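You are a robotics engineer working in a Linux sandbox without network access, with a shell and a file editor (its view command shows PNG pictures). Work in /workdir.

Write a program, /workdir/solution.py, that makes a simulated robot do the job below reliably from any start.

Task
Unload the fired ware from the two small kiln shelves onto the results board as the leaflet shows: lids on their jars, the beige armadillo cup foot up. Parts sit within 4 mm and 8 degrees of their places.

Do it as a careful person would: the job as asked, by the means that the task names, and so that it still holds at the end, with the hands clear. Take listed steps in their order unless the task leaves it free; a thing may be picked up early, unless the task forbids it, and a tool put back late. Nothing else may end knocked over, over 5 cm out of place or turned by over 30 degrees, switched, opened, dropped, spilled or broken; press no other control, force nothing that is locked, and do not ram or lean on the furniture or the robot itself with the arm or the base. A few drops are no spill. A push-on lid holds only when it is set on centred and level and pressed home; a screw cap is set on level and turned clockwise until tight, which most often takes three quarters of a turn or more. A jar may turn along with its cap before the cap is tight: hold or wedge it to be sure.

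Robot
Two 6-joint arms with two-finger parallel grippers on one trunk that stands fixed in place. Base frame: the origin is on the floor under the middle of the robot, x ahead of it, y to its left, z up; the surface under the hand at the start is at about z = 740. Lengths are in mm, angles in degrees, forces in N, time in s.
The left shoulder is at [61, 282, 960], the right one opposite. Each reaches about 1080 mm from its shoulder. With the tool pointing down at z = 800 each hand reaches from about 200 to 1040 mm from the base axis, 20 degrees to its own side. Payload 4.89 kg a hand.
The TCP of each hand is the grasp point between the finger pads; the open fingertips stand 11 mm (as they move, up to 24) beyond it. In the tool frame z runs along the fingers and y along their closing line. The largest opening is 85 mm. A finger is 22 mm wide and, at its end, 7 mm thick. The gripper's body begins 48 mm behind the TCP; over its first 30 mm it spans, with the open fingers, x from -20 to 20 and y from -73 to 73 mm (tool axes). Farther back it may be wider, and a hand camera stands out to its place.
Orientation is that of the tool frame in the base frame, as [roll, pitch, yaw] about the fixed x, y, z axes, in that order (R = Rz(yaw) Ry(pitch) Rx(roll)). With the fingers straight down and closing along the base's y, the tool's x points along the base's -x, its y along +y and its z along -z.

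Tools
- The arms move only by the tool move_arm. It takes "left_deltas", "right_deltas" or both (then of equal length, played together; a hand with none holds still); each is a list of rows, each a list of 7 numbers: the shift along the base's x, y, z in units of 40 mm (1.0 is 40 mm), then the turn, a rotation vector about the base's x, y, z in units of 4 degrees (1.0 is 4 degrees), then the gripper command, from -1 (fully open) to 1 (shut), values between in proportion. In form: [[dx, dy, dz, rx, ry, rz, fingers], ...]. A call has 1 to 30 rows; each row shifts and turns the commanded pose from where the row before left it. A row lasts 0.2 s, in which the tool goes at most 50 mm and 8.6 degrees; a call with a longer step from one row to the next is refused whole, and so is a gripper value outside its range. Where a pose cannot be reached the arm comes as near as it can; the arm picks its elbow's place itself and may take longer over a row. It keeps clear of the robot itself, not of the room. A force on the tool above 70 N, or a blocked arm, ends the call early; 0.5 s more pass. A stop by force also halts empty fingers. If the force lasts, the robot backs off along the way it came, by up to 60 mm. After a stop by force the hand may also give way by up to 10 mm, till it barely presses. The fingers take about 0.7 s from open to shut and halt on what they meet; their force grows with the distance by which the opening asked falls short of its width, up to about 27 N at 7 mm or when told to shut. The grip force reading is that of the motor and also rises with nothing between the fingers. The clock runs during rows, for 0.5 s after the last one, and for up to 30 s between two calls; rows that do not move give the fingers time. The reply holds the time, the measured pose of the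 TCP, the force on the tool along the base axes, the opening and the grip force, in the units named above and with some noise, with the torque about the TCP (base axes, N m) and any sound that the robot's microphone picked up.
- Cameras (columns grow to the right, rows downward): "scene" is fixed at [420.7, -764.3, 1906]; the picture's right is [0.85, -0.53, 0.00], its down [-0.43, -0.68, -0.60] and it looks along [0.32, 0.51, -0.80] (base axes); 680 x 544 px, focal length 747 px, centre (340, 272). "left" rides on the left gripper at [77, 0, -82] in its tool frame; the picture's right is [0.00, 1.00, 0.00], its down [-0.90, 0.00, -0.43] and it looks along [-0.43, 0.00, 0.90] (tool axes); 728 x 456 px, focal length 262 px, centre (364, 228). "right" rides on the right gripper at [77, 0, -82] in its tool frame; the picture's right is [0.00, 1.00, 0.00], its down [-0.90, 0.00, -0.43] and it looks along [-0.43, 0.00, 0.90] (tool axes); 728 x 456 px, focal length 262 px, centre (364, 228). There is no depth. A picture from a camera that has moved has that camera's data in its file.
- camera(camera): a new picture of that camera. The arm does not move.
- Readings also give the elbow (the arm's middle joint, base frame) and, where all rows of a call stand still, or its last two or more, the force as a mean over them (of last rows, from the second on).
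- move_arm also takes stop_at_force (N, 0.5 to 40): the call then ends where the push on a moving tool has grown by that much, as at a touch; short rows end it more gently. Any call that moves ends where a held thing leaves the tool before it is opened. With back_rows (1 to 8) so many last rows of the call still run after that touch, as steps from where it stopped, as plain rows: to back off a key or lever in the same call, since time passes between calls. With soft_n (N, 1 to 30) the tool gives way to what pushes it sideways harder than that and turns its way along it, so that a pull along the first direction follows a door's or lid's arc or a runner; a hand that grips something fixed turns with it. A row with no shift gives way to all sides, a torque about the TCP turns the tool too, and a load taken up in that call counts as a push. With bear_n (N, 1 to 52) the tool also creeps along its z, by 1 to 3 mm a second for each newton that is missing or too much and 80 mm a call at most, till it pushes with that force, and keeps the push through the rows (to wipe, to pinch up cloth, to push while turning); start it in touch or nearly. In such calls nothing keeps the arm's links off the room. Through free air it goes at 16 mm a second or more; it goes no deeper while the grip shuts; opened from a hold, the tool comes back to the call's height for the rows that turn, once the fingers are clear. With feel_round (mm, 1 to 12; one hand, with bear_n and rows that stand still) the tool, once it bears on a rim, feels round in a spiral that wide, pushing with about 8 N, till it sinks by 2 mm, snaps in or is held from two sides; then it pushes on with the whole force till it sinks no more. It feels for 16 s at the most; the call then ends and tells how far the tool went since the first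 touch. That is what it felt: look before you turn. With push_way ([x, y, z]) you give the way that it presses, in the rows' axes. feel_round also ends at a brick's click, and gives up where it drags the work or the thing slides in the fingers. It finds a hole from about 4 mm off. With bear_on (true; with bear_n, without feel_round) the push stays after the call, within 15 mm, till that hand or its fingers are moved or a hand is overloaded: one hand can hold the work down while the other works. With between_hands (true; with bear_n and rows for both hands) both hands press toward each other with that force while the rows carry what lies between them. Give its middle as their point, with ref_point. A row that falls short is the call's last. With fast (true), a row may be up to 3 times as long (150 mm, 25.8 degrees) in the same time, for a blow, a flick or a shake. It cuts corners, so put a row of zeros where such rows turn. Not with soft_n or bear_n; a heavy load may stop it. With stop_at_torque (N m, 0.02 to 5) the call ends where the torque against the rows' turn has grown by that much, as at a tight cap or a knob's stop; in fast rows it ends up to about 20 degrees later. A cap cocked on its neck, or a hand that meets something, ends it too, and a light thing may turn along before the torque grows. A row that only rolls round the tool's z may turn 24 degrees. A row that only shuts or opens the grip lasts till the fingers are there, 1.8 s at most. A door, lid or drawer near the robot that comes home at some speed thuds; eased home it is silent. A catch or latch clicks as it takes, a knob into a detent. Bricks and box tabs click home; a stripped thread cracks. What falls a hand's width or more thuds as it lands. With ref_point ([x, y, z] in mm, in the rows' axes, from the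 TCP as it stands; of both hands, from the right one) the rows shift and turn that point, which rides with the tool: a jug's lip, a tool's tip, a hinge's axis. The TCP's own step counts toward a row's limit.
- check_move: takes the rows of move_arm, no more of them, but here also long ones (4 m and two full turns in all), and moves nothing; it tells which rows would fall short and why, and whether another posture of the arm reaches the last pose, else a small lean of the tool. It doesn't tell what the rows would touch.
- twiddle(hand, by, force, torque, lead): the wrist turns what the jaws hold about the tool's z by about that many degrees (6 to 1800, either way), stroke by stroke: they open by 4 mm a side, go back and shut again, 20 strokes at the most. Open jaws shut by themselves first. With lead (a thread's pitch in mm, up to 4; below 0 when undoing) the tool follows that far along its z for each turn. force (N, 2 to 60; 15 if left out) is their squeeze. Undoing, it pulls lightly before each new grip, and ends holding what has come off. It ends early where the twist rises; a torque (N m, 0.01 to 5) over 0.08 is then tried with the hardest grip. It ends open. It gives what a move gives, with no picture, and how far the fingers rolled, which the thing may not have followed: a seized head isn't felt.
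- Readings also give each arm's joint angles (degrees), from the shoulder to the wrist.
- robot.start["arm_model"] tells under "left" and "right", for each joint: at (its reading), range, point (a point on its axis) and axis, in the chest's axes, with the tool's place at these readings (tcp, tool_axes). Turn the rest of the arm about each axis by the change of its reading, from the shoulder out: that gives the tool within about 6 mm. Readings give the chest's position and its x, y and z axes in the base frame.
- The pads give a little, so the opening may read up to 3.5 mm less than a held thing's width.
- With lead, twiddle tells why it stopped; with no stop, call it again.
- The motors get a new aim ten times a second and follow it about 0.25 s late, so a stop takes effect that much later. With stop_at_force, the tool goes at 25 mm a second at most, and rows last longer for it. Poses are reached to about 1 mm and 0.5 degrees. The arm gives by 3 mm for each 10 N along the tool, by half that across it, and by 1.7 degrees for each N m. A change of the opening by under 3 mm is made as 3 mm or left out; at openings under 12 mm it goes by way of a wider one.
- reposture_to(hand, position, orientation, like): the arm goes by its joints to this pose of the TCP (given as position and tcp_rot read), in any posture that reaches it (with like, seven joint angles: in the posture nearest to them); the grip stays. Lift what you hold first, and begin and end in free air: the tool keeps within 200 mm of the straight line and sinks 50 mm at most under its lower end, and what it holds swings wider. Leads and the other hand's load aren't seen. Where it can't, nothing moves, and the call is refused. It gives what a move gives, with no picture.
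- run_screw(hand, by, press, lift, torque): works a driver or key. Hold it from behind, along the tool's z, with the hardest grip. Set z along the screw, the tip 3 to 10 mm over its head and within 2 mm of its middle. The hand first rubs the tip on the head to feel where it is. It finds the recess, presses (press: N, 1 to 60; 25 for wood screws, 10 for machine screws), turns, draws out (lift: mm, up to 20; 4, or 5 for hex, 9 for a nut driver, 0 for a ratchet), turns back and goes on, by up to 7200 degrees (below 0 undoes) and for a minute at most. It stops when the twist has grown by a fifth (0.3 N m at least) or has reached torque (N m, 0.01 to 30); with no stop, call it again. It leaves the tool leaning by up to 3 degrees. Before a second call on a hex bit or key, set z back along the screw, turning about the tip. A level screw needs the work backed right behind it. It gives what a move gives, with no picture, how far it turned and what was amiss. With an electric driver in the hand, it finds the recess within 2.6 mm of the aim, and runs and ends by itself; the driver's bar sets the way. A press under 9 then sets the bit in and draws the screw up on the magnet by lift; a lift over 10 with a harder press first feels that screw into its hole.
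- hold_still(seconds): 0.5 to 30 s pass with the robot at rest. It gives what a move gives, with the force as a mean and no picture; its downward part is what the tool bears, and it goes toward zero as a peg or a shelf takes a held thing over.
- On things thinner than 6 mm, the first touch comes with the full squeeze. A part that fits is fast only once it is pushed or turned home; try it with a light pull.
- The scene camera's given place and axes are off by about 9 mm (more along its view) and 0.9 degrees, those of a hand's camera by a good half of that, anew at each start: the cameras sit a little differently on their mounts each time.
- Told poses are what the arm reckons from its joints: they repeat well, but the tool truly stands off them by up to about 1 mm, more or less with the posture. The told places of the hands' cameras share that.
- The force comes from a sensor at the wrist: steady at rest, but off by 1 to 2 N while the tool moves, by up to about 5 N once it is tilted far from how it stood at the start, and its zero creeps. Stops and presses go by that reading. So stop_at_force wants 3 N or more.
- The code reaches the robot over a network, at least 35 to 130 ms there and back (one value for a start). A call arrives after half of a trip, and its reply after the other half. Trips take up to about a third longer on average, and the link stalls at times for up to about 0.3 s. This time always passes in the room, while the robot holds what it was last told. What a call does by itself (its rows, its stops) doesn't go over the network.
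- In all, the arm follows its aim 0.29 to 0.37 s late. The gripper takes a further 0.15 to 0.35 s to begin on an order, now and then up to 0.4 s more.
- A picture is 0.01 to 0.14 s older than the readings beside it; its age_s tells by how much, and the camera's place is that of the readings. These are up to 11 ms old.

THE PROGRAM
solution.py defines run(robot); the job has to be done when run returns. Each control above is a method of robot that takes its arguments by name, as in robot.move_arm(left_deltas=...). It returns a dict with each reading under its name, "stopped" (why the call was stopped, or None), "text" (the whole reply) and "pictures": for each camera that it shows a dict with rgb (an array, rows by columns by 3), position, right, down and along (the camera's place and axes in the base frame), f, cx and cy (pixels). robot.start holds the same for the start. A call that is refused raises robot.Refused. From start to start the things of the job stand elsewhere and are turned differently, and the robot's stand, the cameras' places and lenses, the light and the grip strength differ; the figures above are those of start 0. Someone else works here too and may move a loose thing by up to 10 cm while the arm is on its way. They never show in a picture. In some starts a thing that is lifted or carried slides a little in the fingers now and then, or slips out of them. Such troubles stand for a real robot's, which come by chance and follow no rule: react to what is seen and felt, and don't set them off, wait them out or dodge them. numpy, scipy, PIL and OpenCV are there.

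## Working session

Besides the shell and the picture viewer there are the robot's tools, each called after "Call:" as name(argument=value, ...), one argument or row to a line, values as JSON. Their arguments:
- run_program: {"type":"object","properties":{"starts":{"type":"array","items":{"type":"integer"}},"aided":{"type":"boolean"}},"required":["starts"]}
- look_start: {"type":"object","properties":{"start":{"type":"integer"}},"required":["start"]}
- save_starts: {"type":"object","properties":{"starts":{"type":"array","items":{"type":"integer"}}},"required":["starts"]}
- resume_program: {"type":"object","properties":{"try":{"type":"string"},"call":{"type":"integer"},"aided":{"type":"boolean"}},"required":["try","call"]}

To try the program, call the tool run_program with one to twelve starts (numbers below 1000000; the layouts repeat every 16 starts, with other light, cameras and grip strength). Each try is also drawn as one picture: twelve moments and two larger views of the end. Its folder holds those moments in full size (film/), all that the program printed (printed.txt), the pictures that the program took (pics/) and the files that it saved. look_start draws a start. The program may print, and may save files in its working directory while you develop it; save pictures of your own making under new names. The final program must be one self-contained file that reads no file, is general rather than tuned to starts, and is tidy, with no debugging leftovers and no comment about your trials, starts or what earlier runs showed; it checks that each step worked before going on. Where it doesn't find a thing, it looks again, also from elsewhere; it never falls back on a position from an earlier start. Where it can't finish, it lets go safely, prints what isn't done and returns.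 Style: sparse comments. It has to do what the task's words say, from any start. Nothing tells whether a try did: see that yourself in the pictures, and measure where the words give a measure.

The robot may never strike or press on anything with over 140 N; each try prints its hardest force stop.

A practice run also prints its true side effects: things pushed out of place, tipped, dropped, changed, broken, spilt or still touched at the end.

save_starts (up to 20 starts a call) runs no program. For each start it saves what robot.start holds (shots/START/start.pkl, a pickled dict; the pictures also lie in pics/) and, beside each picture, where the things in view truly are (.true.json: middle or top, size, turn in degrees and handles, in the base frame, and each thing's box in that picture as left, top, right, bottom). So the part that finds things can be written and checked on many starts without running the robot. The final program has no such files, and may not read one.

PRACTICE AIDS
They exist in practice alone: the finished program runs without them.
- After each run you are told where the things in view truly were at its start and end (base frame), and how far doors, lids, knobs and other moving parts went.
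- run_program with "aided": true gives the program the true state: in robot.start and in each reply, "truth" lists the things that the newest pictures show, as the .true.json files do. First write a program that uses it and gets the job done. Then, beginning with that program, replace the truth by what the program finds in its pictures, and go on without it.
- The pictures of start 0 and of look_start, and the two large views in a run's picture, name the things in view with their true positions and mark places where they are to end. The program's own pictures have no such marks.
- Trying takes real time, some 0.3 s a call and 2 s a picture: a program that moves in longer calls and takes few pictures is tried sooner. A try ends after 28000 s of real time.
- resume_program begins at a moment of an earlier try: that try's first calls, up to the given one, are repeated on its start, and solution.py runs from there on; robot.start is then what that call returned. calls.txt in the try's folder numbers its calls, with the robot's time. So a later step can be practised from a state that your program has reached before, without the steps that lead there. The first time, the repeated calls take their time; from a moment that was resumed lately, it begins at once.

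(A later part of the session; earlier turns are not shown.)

Call:
run_program(
  starts=[40,41,42,43,44,45,46,47,48,49,50,51],
)

```text
start 40: the program ran to its end; ended at 726 s after 340 calls; force stops 0; side effects: none; picture: runs/018_start40/film.png
truly, at the start (base frame, mm): results board middle [854.0, 41.0, 763.0], turned -85.0 degrees; armadillo cup middle [792.0, -250.0, 787.0], turned -102.0 degrees; armadillo cup middle [836.0, 476.0, 787.0], turned -113.0 degrees; armadillo cup middle [703.0, 391.0, 787.0], turned -113.0 degrees; armadillo cup middle [880.0, -268.0, 787.0], turned -102.0 degrees; spice jar middle [878.0, 318.0, 792.0], turned -113.0 degrees; spice jar lid middle [854.0, -395.0, 781.0], turned 168.0 degrees; spice jar middle [978.0, -288.0, 792.0], turned -102.0 degrees; spice jar lid middle [791.0, 354.0, 781.0], turned 157.0 degrees; spice jar middle [952.0, -416.0, 792.0], turned -102.0 degrees; spice jar lid middle [753.0, 511.0, 781.0], turned 157.0 degrees; posy vase middle [928.0, 438.0, 806.0], turned -113.0 degrees; posy vase middle [916.0, -342.0, 806.0], turned -102.0 degrees; draw ring middle [766.0, -377.0, 772.0], turned -102.0 degrees; draw ring middle [769.0, 433.0, 772.0], turned -113.0 degrees; draw ring middle [823.0, -322.0, 772.0], turned -102.0 degrees
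truly, at the end (base frame, mm): results board middle [854.0, 41.0, 763.0], turned -85.0 degrees; armadillo cup middle [839.0, 160.0, 776.0], turned 101.0 degrees; armadillo cup middle [845.0, 80.0, 776.0], turned -126.0 degrees; armadillo cup middle [852.0, 1.0, 776.0], turned -120.0 degrees; armadillo cup middle [858.0, -80.0, 776.0], turned -2.0 degrees; spice jar middle [919.0, 125.0, 781.0], turned -131.0 degrees; spice jar lid middle [920.0, 125.0, 817.0], turned 103.0 degrees; spice jar middle [926.0, 45.0, 781.0], turned 15.0 degrees; spice jar lid middle [927.0, 45.0, 817.0], turned 129.0 degrees; spice jar middle [933.0, -33.0, 781.0], turned -3.0 degrees; spice jar lid middle [933.0, -33.0, 817.0], turned 108.0 degrees; posy vase middle [913.0, 206.0, 795.0], turned -129.0 degrees; posy vase middle [939.0, -113.0, 795.0], turned -76.0 degrees; draw ring middle [763.0, 198.0, 769.0], turned -61.0 degrees; draw ring middle [768.0, 141.0, 769.0], turned -102.0 degrees; draw ring middle [773.0, 83.0, 769.0], turned -100.0 degrees
All the ware is in its place.
calls 340 real 1366

start 41: the program ran to its end; ended at 784 s after 362 calls; force stops 0; side effects: none; picture: runs/018_start41/film.png
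truly, at the start (base frame, mm): results board middle [854.0, 50.0, 763.0], turned -89.0 degrees; armadillo cup middle [743.0, -288.0, 787.0], turned -74.0 degrees; armadillo cup middle [827.0, 456.0, 787.0], turned -98.0 degrees; armadillo cup middle [719.0, 341.0, 787.0], turned -98.0 degrees; armadillo cup middle [830.0, -263.0, 787.0], turned -74.0 degrees; spice jar middle [907.0, 313.0, 792.0], turned -98.0 degrees; spice jar lid middle [866.0, -388.0, 781.0], turned -164.0 degrees; spice jar middle [926.0, -235.0, 792.0], turned -74.0 degrees; spice jar lid middle [813.0, 327.0, 781.0], turned 172.0 degrees; spice jar middle [962.0, -360.0, 792.0], turned -74.0 degrees; spice jar lid middle [738.0, 470.0, 781.0], turned 172.0 degrees; posy vase middle [926.0, 442.0, 806.0], turned -98.0 degrees; posy vase middle [896.0, -311.0, 806.0], turned -74.0 degrees; draw ring middle [780.0, -413.0, 772.0], turned -74.0 degrees; draw ring middle [773.0, 399.0, 772.0], turned -98.0 degrees; draw ring middle [805.0, -338.0, 772.0], turned -74.0 degrees
truly, at the end (base frame, mm): results board middle [854.0, 50.0, 763.0], turned -89.0 degrees; armadillo cup middle [848.0, 171.0, 776.0], turned 92.0 degrees; armadillo cup middle [847.0, 90.0, 776.0], turned -110.0 degrees; armadillo cup middle [849.0, 11.0, 776.0], turned -100.0 degrees; armadillo cup middle [852.0, -70.0, 776.0], turned -8.0 degrees; spice jar middle [926.0, 132.0, 781.0], turned -120.0 degrees; spice jar lid middle [926.0, 132.0, 817.0], turned 149.0 degrees; spice jar middle [924.0, 52.0, 781.0], turned 24.0 degrees; spice jar lid middle [925.0, 52.0, 817.0], turned 140.0 degrees; spice jar middle [927.0, -28.0, 781.0], turned 14.0 degrees; spice jar lid middle [928.0, -28.0, 817.0], turned 116.0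 degrees; posy vase middle [926.0, 212.0, 795.0], turned -113.0 degrees; posy vase middle [929.0, -108.0, 795.0], turned -37.0 degrees; draw ring middle [775.0, 215.0, 769.0], turned -33.0 degrees; draw ring middle [776.0, 157.0, 769.0], turned -94.0 degrees; draw ring middle [776.0, 99.0, 769.0], turned -77.0 degrees
  [113 ['heard: thud', 'stopped in row 12 (left hand): the held thing left the tool; the commanded pose is now the measured one']]
blue lid: it has slipped
All the ware is in its place.
calls 362 real 1446

start 42: the program ran to its end; ended at 746 s after 342 calls; force stops 0; side effects: none; picture: runs/018_start42/film.png
truly, at the start (base frame, mm): results board middle [833.0, -77.0, 763.0], turned -94.0 degrees; armadillo cup middle [711.0, -390.0, 787.0], turned -85.0 degrees; armadillo cup middle [859.0, 348.0, 787.0], turned -82.0 degrees; armadillo cup middle [788.0, 207.0, 787.0], turned -82.0 degrees; armadillo cup middle [801.0, -382.0, 787.0], turned -85.0 degrees; spice jar middle [976.0, 233.0, 792.0], turned -82.0 degrees; spice jar lid middle [812.0, -512.0, 781.0], turned -175.0 degrees; spice jar middle [900.0, -374.0, 792.0], turned -85.0 degrees; spice jar lid middle [882.0, 220.0, 781.0], turned -172.0 degrees; spice jar middle [911.0, -503.0, 792.0], turned -85.0 degrees; spice jar lid middle [770.0, 336.0, 781.0], turned -172.0 degrees; posy vase middle [958.0, 362.0, 806.0], turned -82.0 degrees; posy vase middle [856.0, -443.0, 806.0], turned -85.0 degrees; draw ring middle [722.0, -520.0, 772.0], turned -85.0 degrees; draw ring middle [824.0, 277.0, 772.0], turned -82.0 degrees; draw ring middle [761.0, -451.0, 772.0], turned -85.0 degrees
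truly, at the end (base frame, mm): results board middle [833.0, -77.0, 763.0], turned -94.0 degrees; armadillo cup middle [835.0, 43.0, 776.0], turned 64.0 degrees; armadillo cup middle [830.0, -37.0, 776.0], turned -89.0 degrees; armadillo cup middle [825.0, -115.0, 776.0], turned -47.0 degrees; armadillo cup middle [819.0, -196.0, 776.0], turned 54.0 degrees; spice jar middle [910.0, -1.0, 781.0], turned -104.0 degrees; spice jar lid middle [910.0, -1.0, 817.0], turned -140.0 degrees; spice jar middle [905.0, -81.0, 781.0], turned 40.0 degrees; spice jar lid middle [906.0, -81.0, 817.0], turned 155.0 degrees; spice jar middle [901.0, -161.0, 781.0], turned -83.0 degrees; spice jar lid middle [901.0, -162.0, 817.0], turned -178.0 degrees; posy vase middle [916.0, 78.0, 795.0], turned -113.0 degrees; posy vase middle [896.0, -242.0, 795.0], turned -77.0 degrees; draw ring middle [766.0, 93.0, 769.0], turned -65.0 degrees; draw ring middle [763.0, 35.0, 769.0], turned -74.0 degrees; draw ring middle [758.0, -23.0, 769.0], turned -85.0 degrees
All the ware is in its place.
calls 342 real 1372

start 43: the program ran to its end; ended at 719 s after 324 calls; force stops 0; side effects: none; picture: runs/018_start43/film.png
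truly, at the start (base frame, mm): results board middle [796.0, -67.0, 763.0], turned -89.0 degrees; armadillo cup middle [824.0, -353.0, 787.0], turned -107.0 degrees; armadillo cup middle [867.0, 387.0, 787.0], turned -102.0 degrees; armadillo cup middle [751.0, 279.0, 787.0], turned -102.0 degrees; armadillo cup middle [910.0, -379.0, 787.0], turned -107.0 degrees; spice jar middle [937.0, 239.0, 792.0], turned -102.0 degrees; spice jar lid middle [872.0, -504.0, 781.0], turned 163.0 degrees; spice jar middle [1006.0, -408.0, 792.0], turned -107.0 degrees; spice jar lid middle [844.0, 259.0, 781.0], turned 168.0 degrees; spice jar middle [968.0, -533.0, 792.0], turned -107.0 degrees; spice jar lid middle [779.0, 406.0, 781.0], turned 168.0 degrees; posy vase middle [964.0, 366.0, 806.0], turned -102.0 degrees; posy vase middle [939.0, -456.0, 806.0], turned -107.0 degrees; draw ring middle [786.0, -478.0, 772.0], turned -107.0 degrees; draw ring middle [809.0, 333.0, 772.0], turned -102.0 degrees; draw ring middle [848.0, -429.0, 772.0], turned -107.0 degrees
truly, at the end (base frame, mm): results board middle [796.0, -67.0, 763.0], turned -89.0 degrees; armadillo cup middle [786.0, 53.0, 776.0], turned -93.0 degrees; armadillo cup middle [789.0, -27.0, 776.0], turned -110.0 degrees; armadillo cup middle [790.0, -106.0, 776.0], turned -100.0 degrees; armadillo cup middle [793.0, -186.0, 776.0], turned 72.0 degrees; spice jar middle [866.0, 15.0, 781.0], turned -118.0 degrees; spice jar lid middle [865.0, 15.0, 817.0], turned -168.0 degrees; spice jar middle [867.0, -65.0, 781.0], turned -179.0 degrees; spice jar lid middle [867.0, -65.0, 817.0], turned 137.0 degrees; spice jar middle [870.0, -145.0, 781.0], turned -123.0 degrees; spice jar lid middle [869.0, -146.0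, 817.0], turned 109.0 degrees; posy vase middle [865.0, 95.0, 795.0], turned -110.0 degrees; posy vase middle [872.0, -225.0, 795.0], turned -96.0 degrees; draw ring middle [713.0, 96.0, 769.0], turned -84.0 degrees; draw ring middle [715.0, 38.0, 769.0], turned -94.0 degrees; draw ring middle [717.0, -19.0, 769.0], turned -99.0 degrees
All the ware is in its place.
calls 324 real 1351

start 44: the program ran to its end; ended at 775 s after 355 calls; force stops 0; side effects: none; picture: runs/018_start44/film.png
truly, at the start (base frame, mm): results board middle [859.0, -85.0, 763.0], turned -85.0 degrees; armadillo cup middle [782.0, -427.0, 787.0], turned -78.0 degrees; armadillo cup middle [831.0, 333.0, 787.0], turned -101.0 degrees; armadillo cup middle [717.0, 224.0, 787.0], turned -101.0 degrees; armadillo cup middle [870.0, -409.0, 787.0], turned -78.0 degrees; spice jar middle [903.0, 186.0, 792.0], turned -101.0 degrees; spice jar lid middle [897.0, -536.0, 781.0], turned -168.0 degrees; spice jar middle [968.0, -388.0, 792.0], turned -78.0 degrees; spice jar lid middle [810.0, 205.0, 781.0], turned 169.0 degrees; spice jar middle [995.0, -516.0, 792.0], turned -78.0 degrees; spice jar lid middle [743.0, 351.0, 781.0], turned 169.0 degrees; posy vase middle [929.0, 314.0, 806.0], turned -101.0 degrees; posy vase middle [933.0, -462.0, 806.0], turned -78.0 degrees; draw ring middle [809.0, -554.0, 772.0], turned -78.0 degrees; draw ring middle [774.0, 279.0, 772.0], turned -101.0 degrees; draw ring middle [840.0, -481.0, 772.0], turned -78.0 degrees
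truly, at the end (base frame, mm): results board middle [859.0, -85.0, 763.0], turned -85.0 degrees; armadillo cup middle [843.0, 35.0, 776.0], turned 73.0 degrees; armadillo cup middle [850.0, -45.0, 776.0], turned -103.0 degrees; armadillo cup middle [857.0, -124.0, 776.0], turned -135.0 degrees; armadillo cup middle [863.0, -204.0, 776.0], turned 122.0 degrees; spice jar middle [924.0, 1.0, 781.0], turned -122.0 degrees; spice jar lid middle [925.0, 2.0, 817.0], turned -137.0 degrees; spice jar middle [931.0, -79.0, 781.0], turned 20.0 degrees; spice jar lid middle [931.0, -79.0, 817.0], turned 131.0 degrees; spice jar middle [938.0, -159.0, 781.0], turned -80.0 degrees; spice jar lid middle [939.0, -159.0, 817.0], turned 153.0 degrees; posy vase middle [919.0, 81.0, 795.0], turned -133.0 degrees; posy vase middle [945.0, -239.0, 795.0], turned -65.0 degrees; draw ring middle [768.0, 73.0, 769.0], turned -47.0 degrees; draw ring middle [773.0, 16.0, 769.0], turned -82.0 degrees; draw ring middle [778.0, -42.0, 769.0], turned -65.0 degrees
All the ware is in its place.
calls 355 real 1440

start 45: the program ran to its end; ended at 729 s after 332 calls; force stops 0; side effects: none; picture: runs/018_start45/film.png
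truly, at the start (base frame, mm): results board middle [811.0, -12.0, 763.0], turned -100.0 degrees; armadillo cup middle [815.0, -315.0, 787.0], turned -96.0 degrees; armadillo cup middle [821.0, 438.0, 787.0], turned -85.0 degrees; armadillo cup middle [743.0, 301.0, 787.0], turned -85.0 degrees; armadillo cup middle [905.0, -325.0, 787.0], turned -96.0 degrees; spice jar middle [932.0, 318.0, 792.0], turned -85.0 degrees; spice jar lid middle [891.0, -454.0, 781.0], turned 174.0 degrees; spice jar middle [1004.0, -336.0, 792.0], turned -96.0 degrees; spice jar lid middle [837.0, 309.0, 781.0], turned -175.0 degrees; spice jar middle [990.0, -465.0, 792.0], turned -96.0 degrees; spice jar lid middle [731.0, 430.0, 781.0], turned -175.0 degrees; posy vase middle [920.0, 447.0, 806.0], turned -85.0 degrees; posy vase middle [947.0, -395.0, 806.0], turned -96.0 degrees; draw ring middle [801.0, -445.0, 772.0], turned -96.0 degrees; draw ring middle [782.0, 370.0, 772.0], turned -85.0 degrees; draw ring middle [853.0, -385.0, 772.0], turned -96.0 degrees
truly, at the end (base frame, mm): results board middle [811.0, -12.0, 763.0], turned -100.0 degrees; armadillo cup middle [826.0, 107.0, 776.0], turned 78.0 degrees; armadillo cup middle [812.0, 29.0, 776.0], turned -108.0 degrees; armadillo cup middle [798.0, -50.0, 776.0], turned -92.0 degrees; armadillo cup middle [783.0, -129.0, 776.0], turned 140.0 degrees; spice jar middle [895.0, 54.0, 781.0], turned -117.0 degrees; spice jar lid middle [896.0, 54.0, 817.0], turned -152.0 degrees; spice jar middle [881.0, -25.0, 781.0], turned -45.0 degrees; spice jar lid middle [881.0, -26.0, 817.0], turned 148.0 degrees; spice jar middle [866.0, -104.0, 781.0], turned -125.0 degrees; spice jar lid middle [866.0, -104.0, 817.0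], turned 139.0 degrees; posy vase middle [911.0, 133.0, 795.0], turned -104.0 degrees; posy vase middle [853.0, -183.0, 795.0], turned -94.0 degrees; draw ring middle [764.0, 164.0, 769.0], turned -49.0 degrees; draw ring middle [754.0, 108.0, 769.0], turned -89.0 degrees; draw ring middle [743.0, 51.0, 769.0], turned -104.0 degrees
yellow ring: it is not where it was
All the ware is in its place.
calls 332 real 1376

start 46: the program ran to its end; ended at 705 s after 321 calls; force stops 0; side effects: none; picture: runs/018_start46/film.png
truly, at the start (base frame, mm): results board middle [796.0, 2.0, 763.0], turned -91.0 degrees; armadillo cup middle [808.0, -346.0, 787.0], turned -71.0 degrees; armadillo cup middle [814.0, 399.0, 787.0], turned -88.0 degrees; armadillo cup middle [728.0, 266.0, 787.0], turned -88.0 degrees; armadillo cup middle [893.0, -318.0, 787.0], turned -71.0 degrees; spice jar middle [918.0, 273.0, 792.0], turned -88.0 degrees; spice jar lid middle [935.0, -441.0, 781.0], turned -161.0 degrees; spice jar middle [988.0, -286.0, 792.0], turned -71.0 degrees; spice jar lid middle [823.0, 270.0, 781.0], turned -178.0 degrees; spice jar middle [1030.0, -409.0, 792.0], turned -71.0 degrees; spice jar lid middle [724.0, 396.0, 781.0], turned -178.0 degrees; posy vase middle [914.0, 403.0, 806.0], turned -88.0 degrees; posy vase middle [962.0, -363.0, 806.0], turned -71.0 degrees; draw ring middle [850.0, -470.0, 772.0], turned -71.0 degrees; draw ring middle [771.0, 333.0, 772.0], turned -88.0 degrees; draw ring middle [872.0, -394.0, 772.0], turned -71.0 degrees
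truly, at the end (base frame, mm): results board middle [796.0, 2.0, 763.0], turned -91.0 degrees; armadillo cup middle [792.0, 122.0, 776.0], turned -3.0 degrees; armadillo cup middle [791.0, 43.0, 776.0], turned -101.0 degrees; armadillo cup middle [789.0, -38.0, 776.0], turned -92.0 degrees; armadillo cup middle [788.0, -118.0, 776.0], turned 127.0 degrees; spice jar middle [869.0, 81.0, 781.0], turned -101.0 degrees; spice jar lid middle [869.0, 81.0, 817.0], turned -84.0 degrees; spice jar middle [867.0, 2.0, 781.0], turned 57.0 degrees; spice jar lid middle [868.0, 2.0, 817.0], turned 157.0 degrees; spice jar middle [866.0, -80.0, 781.0], turned -103.0 degrees; spice jar lid middle [867.0, -79.0, 817.0], turned 136.0 degrees; posy vase middle [872.0, 161.0, 795.0], turned -104.0 degrees; posy vase middle [866.0, -160.0, 795.0], turned -63.0 degrees; draw ring middle [721.0, 169.0, 769.0], turned -42.0 degrees; draw ring middle [721.0, 111.0, 769.0], turned -80.0 degrees; draw ring middle [719.0, 53.0, 769.0], turned -70.0 degrees
All the ware is in its place.
calls 321 real 1309

start 47: the program ran to its end; ended at 731 s after 326 calls; force stops 0; side effects: none; picture: runs/018_start47/film.png
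truly, at the start (base frame, mm): results board middle [828.0, 42.0, 763.0], turned -90.0 degrees; armadillo cup middle [780.0, -249.0, 787.0], turned -82.0 degrees; armadillo cup middle [790.0, 460.0, 787.0], turned -94.0 degrees; armadillo cup middle [690.0, 337.0, 787.0], turned -94.0 degrees; armadillo cup middle [869.0, -236.0, 787.0], turned -82.0 degrees; spice jar middle [879.0, 322.0, 792.0], turned -94.0 degrees; spice jar lid middle [888.0, -364.0, 781.0], turned -172.0 degrees; spice jar middle [968.0, -221.0, 792.0], turned -82.0 degrees; spice jar lid middle [784.0, 330.0, 781.0], turned 176.0 degrees; spice jar middle [987.0, -350.0, 792.0], turned -82.0 degrees; spice jar lid middle [700.0, 467.0, 781.0], turned 176.0 degrees; posy vase middle [889.0, 452.0, 806.0], turned -94.0 degrees; posy vase middle [928.0, -293.0, 806.0], turned -82.0 degrees; draw ring middle [799.0, -377.0, 772.0], turned -82.0 degrees; draw ring middle [740.0, 399.0, 772.0], turned -94.0 degrees; draw ring middle [834.0, -307.0, 772.0], turned -82.0 degrees
truly, at the end (base frame, mm): results board middle [828.0, 42.0, 763.0], turned -90.0 degrees; armadillo cup middle [823.0, 162.0, 776.0], turned 86.0 degrees; armadillo cup middle [823.0, 81.0, 776.0], turned -107.0 degrees; armadillo cup middle [823.0, 2.0, 776.0], turned -98.0 degrees; armadillo cup middle [822.0, -78.0, 776.0], turned -17.0 degrees; spice jar middle [901.0, 121.0, 781.0], turned -110.0 degrees; spice jar lid middle [901.0, 121.0, 817.0], turned -133.0 degrees; spice jar middle [900.0, 42.0, 781.0], turned 35.0 degrees; spice jar lid middle [901.0, 42.0, 817.0], turned 143.0 degrees; spice jar middle [900.0, -39.0, 781.0], turned 14.0 degrees; spice jar lid middle [900.0, -39.0, 817.0], turned 124.0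 degrees; posy vase middle [901.0, 202.0, 795.0], turned -110.0 degrees; posy vase middle [900.0, -118.0, 795.0], turned -79.0 degrees; draw ring middle [751.0, 207.0, 769.0], turned -36.0 degrees; draw ring middle [751.0, 149.0, 769.0], turned -90.0 degrees; draw ring middle [750.0, 91.0, 769.0], turned -84.0 degrees
All the ware is in its place.
calls 326 real 1355

start 48: the program ran to its end; ended at 778 s after 343 calls; force stops 0; side effects: none; picture: runs/018_start48/film.png
truly, at the start (base frame, mm): results board middle [867.0, -39.0, 763.0], turned -90.0 degrees; armadillo cup middle [803.0, -357.0, 787.0], turned -85.0 degrees; armadillo cup middle [876.0, 361.0, 787.0], turned -92.0 degrees; armadillo cup middle [781.0, 235.0, 787.0], turned -92.0 degrees; armadillo cup middle [892.0, -348.0, 787.0], turned -85.0 degrees; spice jar middle [971.0, 228.0, 792.0], turned -92.0 degrees; spice jar lid middle [904.0, -478.0, 781.0], turned -175.0 degrees; spice jar middle [992.0, -339.0, 792.0], turned -85.0 degrees; spice jar lid middle [876.0, 231.0, 781.0], turned 178.0 degrees; spice jar middle [1004.0, -468.0, 792.0], turned -85.0 degrees; spice jar lid middle [786.0, 365.0, 781.0], turned 178.0 degrees; posy vase middle [976.0, 358.0, 806.0], turned -92.0 degrees; posy vase middle [948.0, -408.0, 806.0], turned -85.0 degrees; draw ring middle [815.0, -486.0, 772.0], turned -85.0 degrees; draw ring middle [829.0, 298.0, 772.0], turned -92.0 degrees; draw ring middle [853.0, -417.0, 772.0], turned -85.0 degrees
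truly, at the end (base frame, mm): results board middle [867.0, -39.0, 763.0], turned -90.0 degrees; armadillo cup middle [861.0, 80.0, 776.0], turned 74.0 degrees; armadillo cup middle [860.0, 1.0, 776.0], turned -98.0 degrees; armadillo cup middle [861.0, -80.0, 776.0], turned -146.0 degrees; armadillo cup middle [862.0, -159.0, 776.0], turned -71.0 degrees; spice jar middle [939.0, 42.0, 781.0], turned -122.0 degrees; spice jar lid middle [938.0, 42.0, 817.0], turned -133.0 degrees; spice jar middle [939.0, -38.0, 781.0], turned 25.0 degrees; spice jar lid middle [939.0, -38.0, 817.0], turned 142.0 degrees; spice jar middle [941.0, -117.0, 781.0], turned 9.0 degrees; spice jar lid middle [941.0, -118.0, 817.0], turned -173.0 degrees; posy vase middle [938.0, 121.0, 795.0], turned -113.0 degrees; posy vase middle [940.0, -200.0, 795.0], turned -70.0 degrees; draw ring middle [788.0, 125.0, 769.0], turned -37.0 degrees; draw ring middle [788.0, 68.0, 769.0], turned -76.0 degrees; draw ring middle [788.0, 9.0, 769.0], turned -77.0 degrees
All the ware is in its place.
calls 343 real 1424

start 49: the program ran to its end; ended at 724 s after 326 calls; force stops 0; side effects: none; picture: runs/018_start49/film.png
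truly, at the start (base frame, mm): results board middle [812.0, -52.0, 763.0], turned -94.0 degrees; armadillo cup middle [830.0, -360.0, 787.0], turned -80.0 degrees; armadillo cup middle [841.0, 371.0, 787.0], turned -93.0 degrees; armadillo cup middle [745.0, 245.0, 787.0], turned -93.0 degrees; armadillo cup middle [919.0, -344.0, 787.0], turned -80.0 degrees; spice jar middle [935.0, 236.0, 792.0], turned -93.0 degrees; spice jar lid middle [941.0, -472.0, 781.0], turned -170.0 degrees; spice jar middle [1017.0, -327.0, 792.0], turned -80.0 degrees; spice jar lid middle [840.0, 241.0, 781.0], turned 177.0 degrees; spice jar middle [1040.0, -455.0, 792.0], turned -80.0 degrees; spice jar lid middle [751.0, 375.0, 781.0], turned 177.0 degrees; posy vase middle [941.0, 366.0, 806.0], turned -93.0 degrees; posy vase middle [979.0, -399.0, 806.0], turned -80.0 degrees; draw ring middle [853.0, -488.0, 772.0], turned -80.0 degrees; draw ring middle [793.0, 308.0, 772.0], turned -93.0 degrees; draw ring middle [886.0, -416.0, 772.0], turned -80.0 degrees
truly, at the end (base frame, mm): results board middle [812.0, -52.0, 763.0], turned -94.0 degrees; armadillo cup middle [815.0, 67.0, 776.0], turned 68.0 degrees; armadillo cup middle [809.0, -12.0, 776.0], turned -100.0 degrees; armadillo cup middle [803.0, -91.0, 776.0], turned -145.0 degrees; armadillo cup middle [798.0, -172.0, 776.0], turned -77.0 degrees; spice jar middle [890.0, 22.0, 781.0], turned -123.0 degrees; spice jar lid middle [891.0, 23.0, 817.0], turned -139.0 degrees; spice jar middle [884.0, -57.0, 781.0], turned -35.0 degrees; spice jar lid middle [884.0, -56.0, 817.0], turned 143.0 degrees; spice jar middle [877.0, -138.0, 781.0], turned -118.0 degrees; spice jar lid middle [877.0, -137.0, 817.0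], turned 128.0 degrees; posy vase middle [898.0, 102.0, 795.0], turned -103.0 degrees; posy vase middle [873.0, -217.0, 795.0], turned -83.0 degrees; draw ring middle [748.0, 118.0, 769.0], turned -64.0 degrees; draw ring middle [742.0, 61.0, 769.0], turned -91.0 degrees; draw ring middle [738.0, 3.0, 769.0], turned -80.0 degrees
All the ware is in its place.
calls 326 real 1368

start 50: the program ran to its end; ended at 1131 s after 580 calls; force stops 0; side effects: none; picture: runs/018_start50/film.png
truly, at the start (base frame, mm): results board middle [839.0, 44.0, 763.0], turned -98.0 degrees; armadillo cup middle [762.0, -255.0, 787.0], turned -86.0 degrees; armadillo cup middle [934.0, 463.0, 787.0], turned -93.0 degrees; armadillo cup middle [836.0, 339.0, 787.0], turned -93.0 degrees; armadillo cup middle [852.0, -248.0, 787.0], turned -86.0 degrees; spice jar middle [1026.0, 328.0, 792.0], turned -93.0 degrees; spice jar lid middle [862.0, -378.0, 781.0], turned -176.0 degrees; spice jar middle [951.0, -240.0, 792.0], turned -86.0 degrees; spice jar lid middle [931.0, 333.0, 781.0], turned 177.0 degrees; spice jar middle [961.0, -370.0, 792.0], turned -86.0 degrees; spice jar lid middle [844.0, 468.0, 781.0], turned 177.0 degrees; posy vase middle [1034.0, 457.0, 806.0], turned -93.0 degrees; posy vase middle [906.0, -309.0, 806.0], turned -86.0 degrees; draw ring middle [772.0, -385.0, 772.0], turned -86.0 degrees; draw ring middle [885.0, 401.0, 772.0], turned -93.0 degrees; draw ring middle [812.0, -316.0, 772.0], turned -86.0 degrees
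truly, at the end (base frame, mm): results board middle [839.0, 44.0, 763.0], turned -98.0 degrees; armadillo cup middle [850.0, 164.0, 776.0], turned -31.0 degrees; armadillo cup middle [838.0, 85.0, 776.0], turned -112.0 degrees; armadillo cup middle [827.0, 6.0, 776.0], turned -111.0 degrees; armadillo cup middle [815.0, -73.0, 776.0], turned 179.0 degrees; spice jar middle [921.0, 115.0, 781.0], turned -87.0 degrees; spice jar lid middle [921.0, 117.0, 817.0], turned 171.0 degrees; spice jar middle [909.0, 35.0, 781.0], turned 13.0 degrees; spice jar lid middle [910.0, 35.0, 817.0], turned 142.0 degrees; spice jar middle [900.0, -44.0, 781.0], turned 2.0 degrees; spice jar lid middle [901.0, -44.0, 817.0], turned 131.0 degrees; posy vase middle [932.0, 194.0, 795.0], turned -92.0 degrees; posy vase middle [889.0, -125.0, 795.0], turned -70.0 degrees; draw ring middle [784.0, 217.0, 769.0], turned -39.0 degrees; draw ring middle [776.0, 162.0, 769.0], turned -104.0 degrees; draw ring middle [768.0, 103.0, 769.0], turned -84.0 degrees
red cup: it does not go home
beige cup: the board has moved
cream ring: it does not go home
yellow ring: it does not go home
yellow ring: it does not go home
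yellow ring: it does not go home
yellow ring: it does not go home
yellow ring: it does not go home
dark ring: it does not go home
All the ware is in its place.
calls 580 real 2090

start 51: the program ran to its end; ended at 704 s after 330 calls; force stops 0; side effects: none; picture: runs/018_start51/film.png
truly, at the start (base frame, mm): results board middle [787.0, -17.0, 763.0], turned -102.0 degrees; armadillo cup middle [702.0, -304.0, 787.0], turned -88.0 degrees; armadillo cup middle [790.0, 437.0, 787.0], turned -93.0 degrees; armadillo cup middle [693.0, 312.0, 787.0], turned -93.0 degrees; armadillo cup middle [792.0, -301.0, 787.0], turned -88.0 degrees; spice jar middle [882.0, 301.0, 792.0], turned -93.0 degrees; spice jar lid middle [796.0, -431.0, 781.0], turned -178.0 degrees; spice jar middle [892.0, -298.0, 792.0], turned -88.0 degrees; spice jar lid middle [788.0, 307.0, 781.0], turned 177.0 degrees; spice jar middle [896.0, -427.0, 792.0], turned -88.0 degrees; spice jar lid middle [700.0, 441.0, 781.0], turned 177.0 degrees; posy vase middle [889.0, 431.0, 806.0], turned -93.0 degrees; posy vase middle [844.0, -364.0, 806.0], turned -88.0 degrees; draw ring middle [706.0, -434.0, 772.0], turned -88.0 degrees; draw ring middle [741.0, 374.0, 772.0], turned -93.0 degrees; draw ring middle [749.0, -367.0, 772.0], turned -88.0 degrees
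truly, at the end (base frame, mm): results board middle [787.0, -17.0, 763.0], turned -102.0 degrees; armadillo cup middle [805.0, 102.0, 776.0], turned 80.0 degrees; armadillo cup middle [789.0, 23.0, 776.0], turned -123.0 degrees; armadillo cup middle [772.0, -56.0, 776.0], turned -105.0 degrees; armadillo cup middle [757.0, -134.0, 776.0], turned 133.0 degrees; spice jar middle [873.0, 47.0, 781.0], turned -113.0 degrees; spice jar lid middle [874.0, 48.0, 817.0], turned -84.0 degrees; spice jar middle [857.0, -31.0, 781.0], turned 65.0 degrees; spice jar lid middle [858.0, -31.0, 817.0], turned 138.0 degrees; spice jar middle [841.0, -109.0, 781.0], turned -110.0 degrees; spice jar lid middle [841.0, -110.0, 817.0], turned 133.0 degrees; posy vase middle [891.0, 125.0, 795.0], turned -113.0 degrees; posy vase middle [826.0, -188.0, 795.0], turned -85.0 degrees; draw ring middle [744.0, 160.0, 769.0], turned -45.0 degrees; draw ring middle [732.0, 103.0, 769.0], turned -99.0 degrees; draw ring middle [721.0, 46.0, 769.0], turned -103.0 degrees
dark ring: it is not where it was
All the ware is in its place.
calls 330 real 1335
```

```bash
cd /workdir; grep -vE "^  \[[0-9]+ pic" runs/018_start50/notes.txt | cut -c1-130 | sed -E 's/([0-9]\.[0-9])[0-9]{6,}/\1/g' | awk '/===== green cup/{f=1} f' | head -190; head -20 runs/018_start50/notes.txt | cut -c1-150
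```

```text
===== green cup 399.4
way green cup right 4.5 1 
pick green cup 0.86 [ 762.  -253.4  765. ] [ 0.   0.7 -0. ]
width False 57.3 [1.7 1.2 0.3]
landing green cup goal 1.8
grip 0.68 [0. 0. 0.] [0. 0. 0.]
grip 0.67 [0. 0. 0.] [0. 0. 0.]
down True gap 0.0 [3.1 0.4 0.8] 57.3
placed green cup 0.72 [ 0.1  0.7 -0.8] tilt 0.4
===== rust cup 424.1
way rust cup left 1.9 1 
pick rust cup 0.84 [933.1 463.6 765. ] [ 1.2  1.5 -0. ]
width False 56.8 [ 0.7 -0.8  1.5]
landing rust cup goal 1.6
grip 0.73 [0. 0. 0.] [0. 0. 0.]
board 0.71 shown 0.20 [-0.1 -0.9  0. ]
grip 0.69 [0. 0. 0.] [0. 0. 0.]
down True gap 0.0 [0.1 0.8 1. ] 56.8
board 0.69 shown 0.23 [ 0.1 -0.   0. ]
placed rust cup 0.83 [-0.7  0.8 -1. ] tilt 1.7
===== red cup 455.8
way red cup left 1.9 1 
pick red cup 0.83 [835.7 339.2 765. ] [-0.3 -0.  -0. ]
width False 55.7 [0.9 0.2 0. ]
landing red cup goal 1.6
grip 0.46 [-3.6 -0.2 12.5] [-0.4 -0.  -0.1]
board 0.75 shown 0.28 [-0.7  0.2 -0. ]
grip 0.43 [0. 0. 0.] [0. 0. 0.]
down True gap 9.0 [ 0.4 -0.6  2. ] 54.1
grip 0.44 [0. 0. 0.] [0. 0. 0.]
down True gap 8.8 [1.2 0.  1.3] 54.1
TROUBLE it does not go home
===== red cup 482.1
landing red cup [943.7 457.8 765. ] 0.3
grip 0.52 [0. 0. 0.] [0. 0. 0.]
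grip 0.46 [0. 0. 0.] [0. 0. 0.]
down True gap 8.9 [ 0.8 -1.   2. ] 54.1
placed red cup 0.66 [ 1.7  3.9 -0.2] tilt 3.0
===== red cup 496.0
SEARCH red cup [943.7 457.8 765. ]
   hunt red cup 0.89 [948.4 464.6 787.1] [ 0. -0.  1.]
way red cup left 2.0 1 
pick red cup 0.85 [948.9 465.6 765. ] [ 0.5  1.  -0. ]
width False 56.8 [ 0.9 -0.2  0.9]
landing red cup goal 1.6
grip 0.74 [0. 0. 0.] [0. 0. 0.]
board 0.71 shown 0.27 [ 0.2 -0.1  0. ]
grip 0.73 [0. 0. 0.] [0. 0. 0.]
down True gap -0.2 [ 1.3 -0.5  1. ] 56.8
board 0.67 shown 0.31 [-0.   0.5  0. ]
placed red cup 0.76 [-0.8  0.3 -1. ] tilt 0.8
===== beige cup 531.0
way beige cup right 1.1 None 
pick beige cup 0.83 [ 851.6 -246.5  765. ] [ 0.1 -0.1 -0. ]
width False 57.3 [2.  1.2 0.5]
meeting 24.9 [771.7  42.2 865.5] [ 0.8  0.5 -0.3]
grip 0.55 [0. 0. 0.] [0. 0. 0.]
grip 0.58 [0. 0. 0.] [0. 0. 0.]
taken False 56.8 [ 0.2  3.7 -4.5] [2.2 1.6 2. ]
landing beige cup goal 7.1
grip 0.50 [ 2.1  0.1 -1.9] [ 0.1  0.2 -0.1]
board 0.32 shown 0.30 [ 0.6 -0.9  0. ]
grip 0.46 [0. 0. 0.] [0. 0. 0.]
board 0.22 shown 0.29 [-0.  -0.3 -0. ]
board found 0.76 [838.   45.9 762.3] -97.7
TROUBLE the board has moved
===== beige cup 601.1
landing beige cup [808.9 464.6 809.3] 5.3
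grip 0.42 [0. 0. 0.] [0. 0. 0.]
grip 0.57 [0. 0. 0.] [0. 0. 0.]
down True gap 2.9 [-2.2  1.4 -1.8] 56.8
placed beige cup 0.66 [-2.9 -1.6 -1.5] tilt 2.7
===== beige cup 619.5
way beige cup left 1.9 1 
pick beige cup 0.86 [806.4 463.3 809.3] [ 0.1 -1.1 -0. ]
width False 57.5 [ 0.6 -0.7  1.3]
landing beige cup goal 1.9
grip 0.68 [0. 0. 0.] [0. 0. 0.]
board 0.81 shown 0.25 [-0.6 -1.6 -0. ]
grip 0.66 [0. 0. 0.] [0. 0. 0.]
down True gap 0.3 [ 1.1 -0.1  1.3] 57.5
board 0.76 shown 0.21 [-0.3  0.4  0. ]
placed beige cup 0.55 [0.8 2.1 0.5] tilt 3.9
===== cream ring 644.8
way cream ring right 4.3 1 
pick cream ring 0.70 [ 772.3 -383.4  765. ] [-0.4  0.4  0. ]
width False 35.2 [1.7 1.2 0.1]
landing cream ring goal 2.2
grip 0.68 [0. 0. 0.] [0. 0. 0.]
grip 0.73 [0. 0. 0.] [0. 0. 0.]
down True gap 6.0 [ 2.4  0.8 -0.7] 34.5
grip 0.66 [0. 0. 0.] [0. 0. 0.]
down True gap 19.4 [3.3 1.3 0.2] 34.5
TROUBLE it does not go home
===== cream ring 677.9
landing cream ring [ 766.1 -378.8  765. ] 1.0
grip 0.80 [0. 0. 0.] [0. 0. 0.]
grip 0.79 [0. 0. 0.] [0. 0. 0.]
down True gap -0.2 [2.  2.2 0.3] 34.5
placed cream ring 0.66 [-1.2  0.6 -1.6] tilt 1.6
===== cream ring 692.8
way cream ring right 4.3 1 
pick cream ring 0.63 [ 765.8 -378.2  765. ] [0.1 0.1 0. ]
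width False 34.5 [1.  1.9 0. ]
landing cream ring goal 2.2
grip 0.62 [0. 0. 0.] [0. 0. 0.]
grip 0.72 [0. 0. 0.] [0. 0. 0.]
down True gap -0.2 [2.5 1.  0.7] 34.5
placed cream ring 0.88 [ 1.4 -0.1  0.8] tilt 0.8
===== yellow ring 717.0
way yellow ring left 1.0 1 
pick yellow ring 0.81 [884.  401.1 765. ] [ 0.3  0.1 -0. ]
width False 34.5 [ 0.8 -0.3  0.7]
landing yellow ring goal 0.5
grip 0.66 [0. 0. 0.] [0. 0. 0.]
grip 0.70 [0. 0. 0.] [0. 0. 0.]
down True gap 18.9 [ 2.5 -0.4  0.3] 34.5
grip 0.69 [0. 0. 0.] [0. 0. 0.]
down True gap 19.3 [ 1.2 -0.9 -0.3] 34.5
TROUBLE it does not go home
===== yellow ring 748.2
landing yellow ring [807.4 434.6 765. ] 0.0
grip 0.66 [-3.   0.1 -1.5] [-0.5 -0.4 -0.1]
grip 0.67 [0. 0. 0.] [0. 0. 0.]
down True gap 1.5 [ 1.5 -0.7  0.8] 34.0
placed yellow ring 0.85 [-1.1  1.5 -0.9] tilt 1.3
===== yellow ring 761.1
way yellow ring left 1.0 1 
pick yellow ring 0.84 [806.4 436.4 765. ] [-0.  0. -0.]
width False 34.0 [1.  0.4 3.3]
landing yellow ring goal 0.5
grip 0.65 [0. 0. 0.] [0. 0. 0.]
grip 0.63 [0. 0. 0.] [0. 0. 0.]
down True gap 19.7 [ 1.2 -0.5  0.8] 34.0
grip 0.64 [0. 0. 0.] [0. 0. 0.]
down True gap 18.0 [ 2.3 -0.9  0.2] 34.0
TROUBLE it does not go home
===== yellow ring 785.8
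landing yellow ring [807.4 434.6 765. ] 0.0
grip 0.66 [0. 0. 0.] [0. 0. 0.]
grip 0.65 [0. 0. 0.] [0. 0. 0.]
down True gap -0.2 [ 1.3 -0.1  1. ] 34.0
placed yellow ring 0.84 [-1.7  1.  -1. ] tilt 1.2
===== yellow ring 798.9
way yellow ring left 1.0 1 
pick yellow ring 0.85 [805.9 436.  765. ] [ 0.2  0.2 -0. ]
width False 34.0 [1.1 0.4 1.4]
landing yellow ring goal 0.5
grip 0.63 [0. 0. 0.] [0. 0. 0.]
grip 0.63 [0. 0. 0.] [0. 0. 0.]
down True gap 16.9 [ 1.8 -0.8 -0.3] 34.0
grip 0.66 [0. 0. 0.] [0. 0. 0.]
down True gap 19.0 [ 2.4 -1.4  0.4] 34.0
TROUBLE it does not go home
===== yellow ring 824.1
landing yellow ring [885.3 370.7 765. ] 0.0
grip 0.65 [0. 0. 0.] [0. 0. 0.]
grip 0.65 [0. 0. 0.] [0. 0. 0.]
down True gap 0.1 [1.1 0.  0.8] 34.0
placed yellow ring 0.85 [-1.6  0.6 -1.2] tilt 1.3
===== yellow ring 837.1
way yellow ring left 1.0 1 
pick yellow ring 0.83 [883.9 371.5 765. ] [-0.  0. -0.]
width False 34.5 [ 0.7 -1.1  0.5]
landing yellow ring goal 0.5
grip 0.67 [0. 0. 0.] [0. 0. 0.]
grip 0.71 [0. 0. 0.] [0. 0. 0.]
down True gap 18.3 [ 1.6 -0.9  0.4] 34.5
grip 0.70 [0. 0. 0.] [0. 0. 0.]
down True gap 18.4 [ 2.5 -1.5  0.4] 34.0
TROUBLE it does not go home
===== yellow ring 861.6
landing yellow ring [807.4 434.6 765. ] 0.0
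grip 0.73 [0. 0. 0.] [0. 0. 0.]
grip 0.73 [0. 0. 0.] [0. 0. 0.]
down True gap 0.1 [ 0.1 -0.3  1.2] 34.0
placed yellow ring 0.84 [-0.8  1.4 -0.9] tilt 1.4
===== yellow ring 875.0
way yellow ring left 1.0 1 
pick yellow ring 0.85 [806.9 436.4 765. ] [ 0.1  0.2 -0. ]
width False 34.5 [ 0.4 -0.6  0.8]
landing yellow ring goal 0.5
grip 0.61 [0. 0. 0.] [0. 0. 0.]
grip 0.62 [0. 0. 0.] [0. 0. 0.]
down True gap 18.5 [ 3.5 -1.3 -0.1] 34.5
grip 0.63 [0. 0. 0.] [0. 0. 0.]
down True gap 19.8 [ 3.1 -1.   0.6] 34.5
TROUBLE it does not go home
===== yellow ring 900.0
landing yellow ring [807.4 434.6 765. ] 0.0
  [3 pic right]
board found 0.81 [836.4  44.6 764.4] -98.20028354722244
  [5 pic right]
  [7 pic right]
  [9 pic right]
  [11 pic right]
  [13 pic right]
  [16 pic left]
  [18 pic left]
  [20 pic left]
  [22 pic left]
  [24 pic left]
set up [0.83, 0.87, 0.85, 0.85, 0.85, 0.82, 0.85, 0.84, 0.67, 0.5]
  [26 pic left]
leaflet 0.97 [1050.5   -9.   750.3] -87.36391245530855
  [28 pic left]
shelf 0.82 [914.8 400.3 763.3] -92.65726566977531
  [30 pic left]
  [32 pic left]
  [34 pic left]
```

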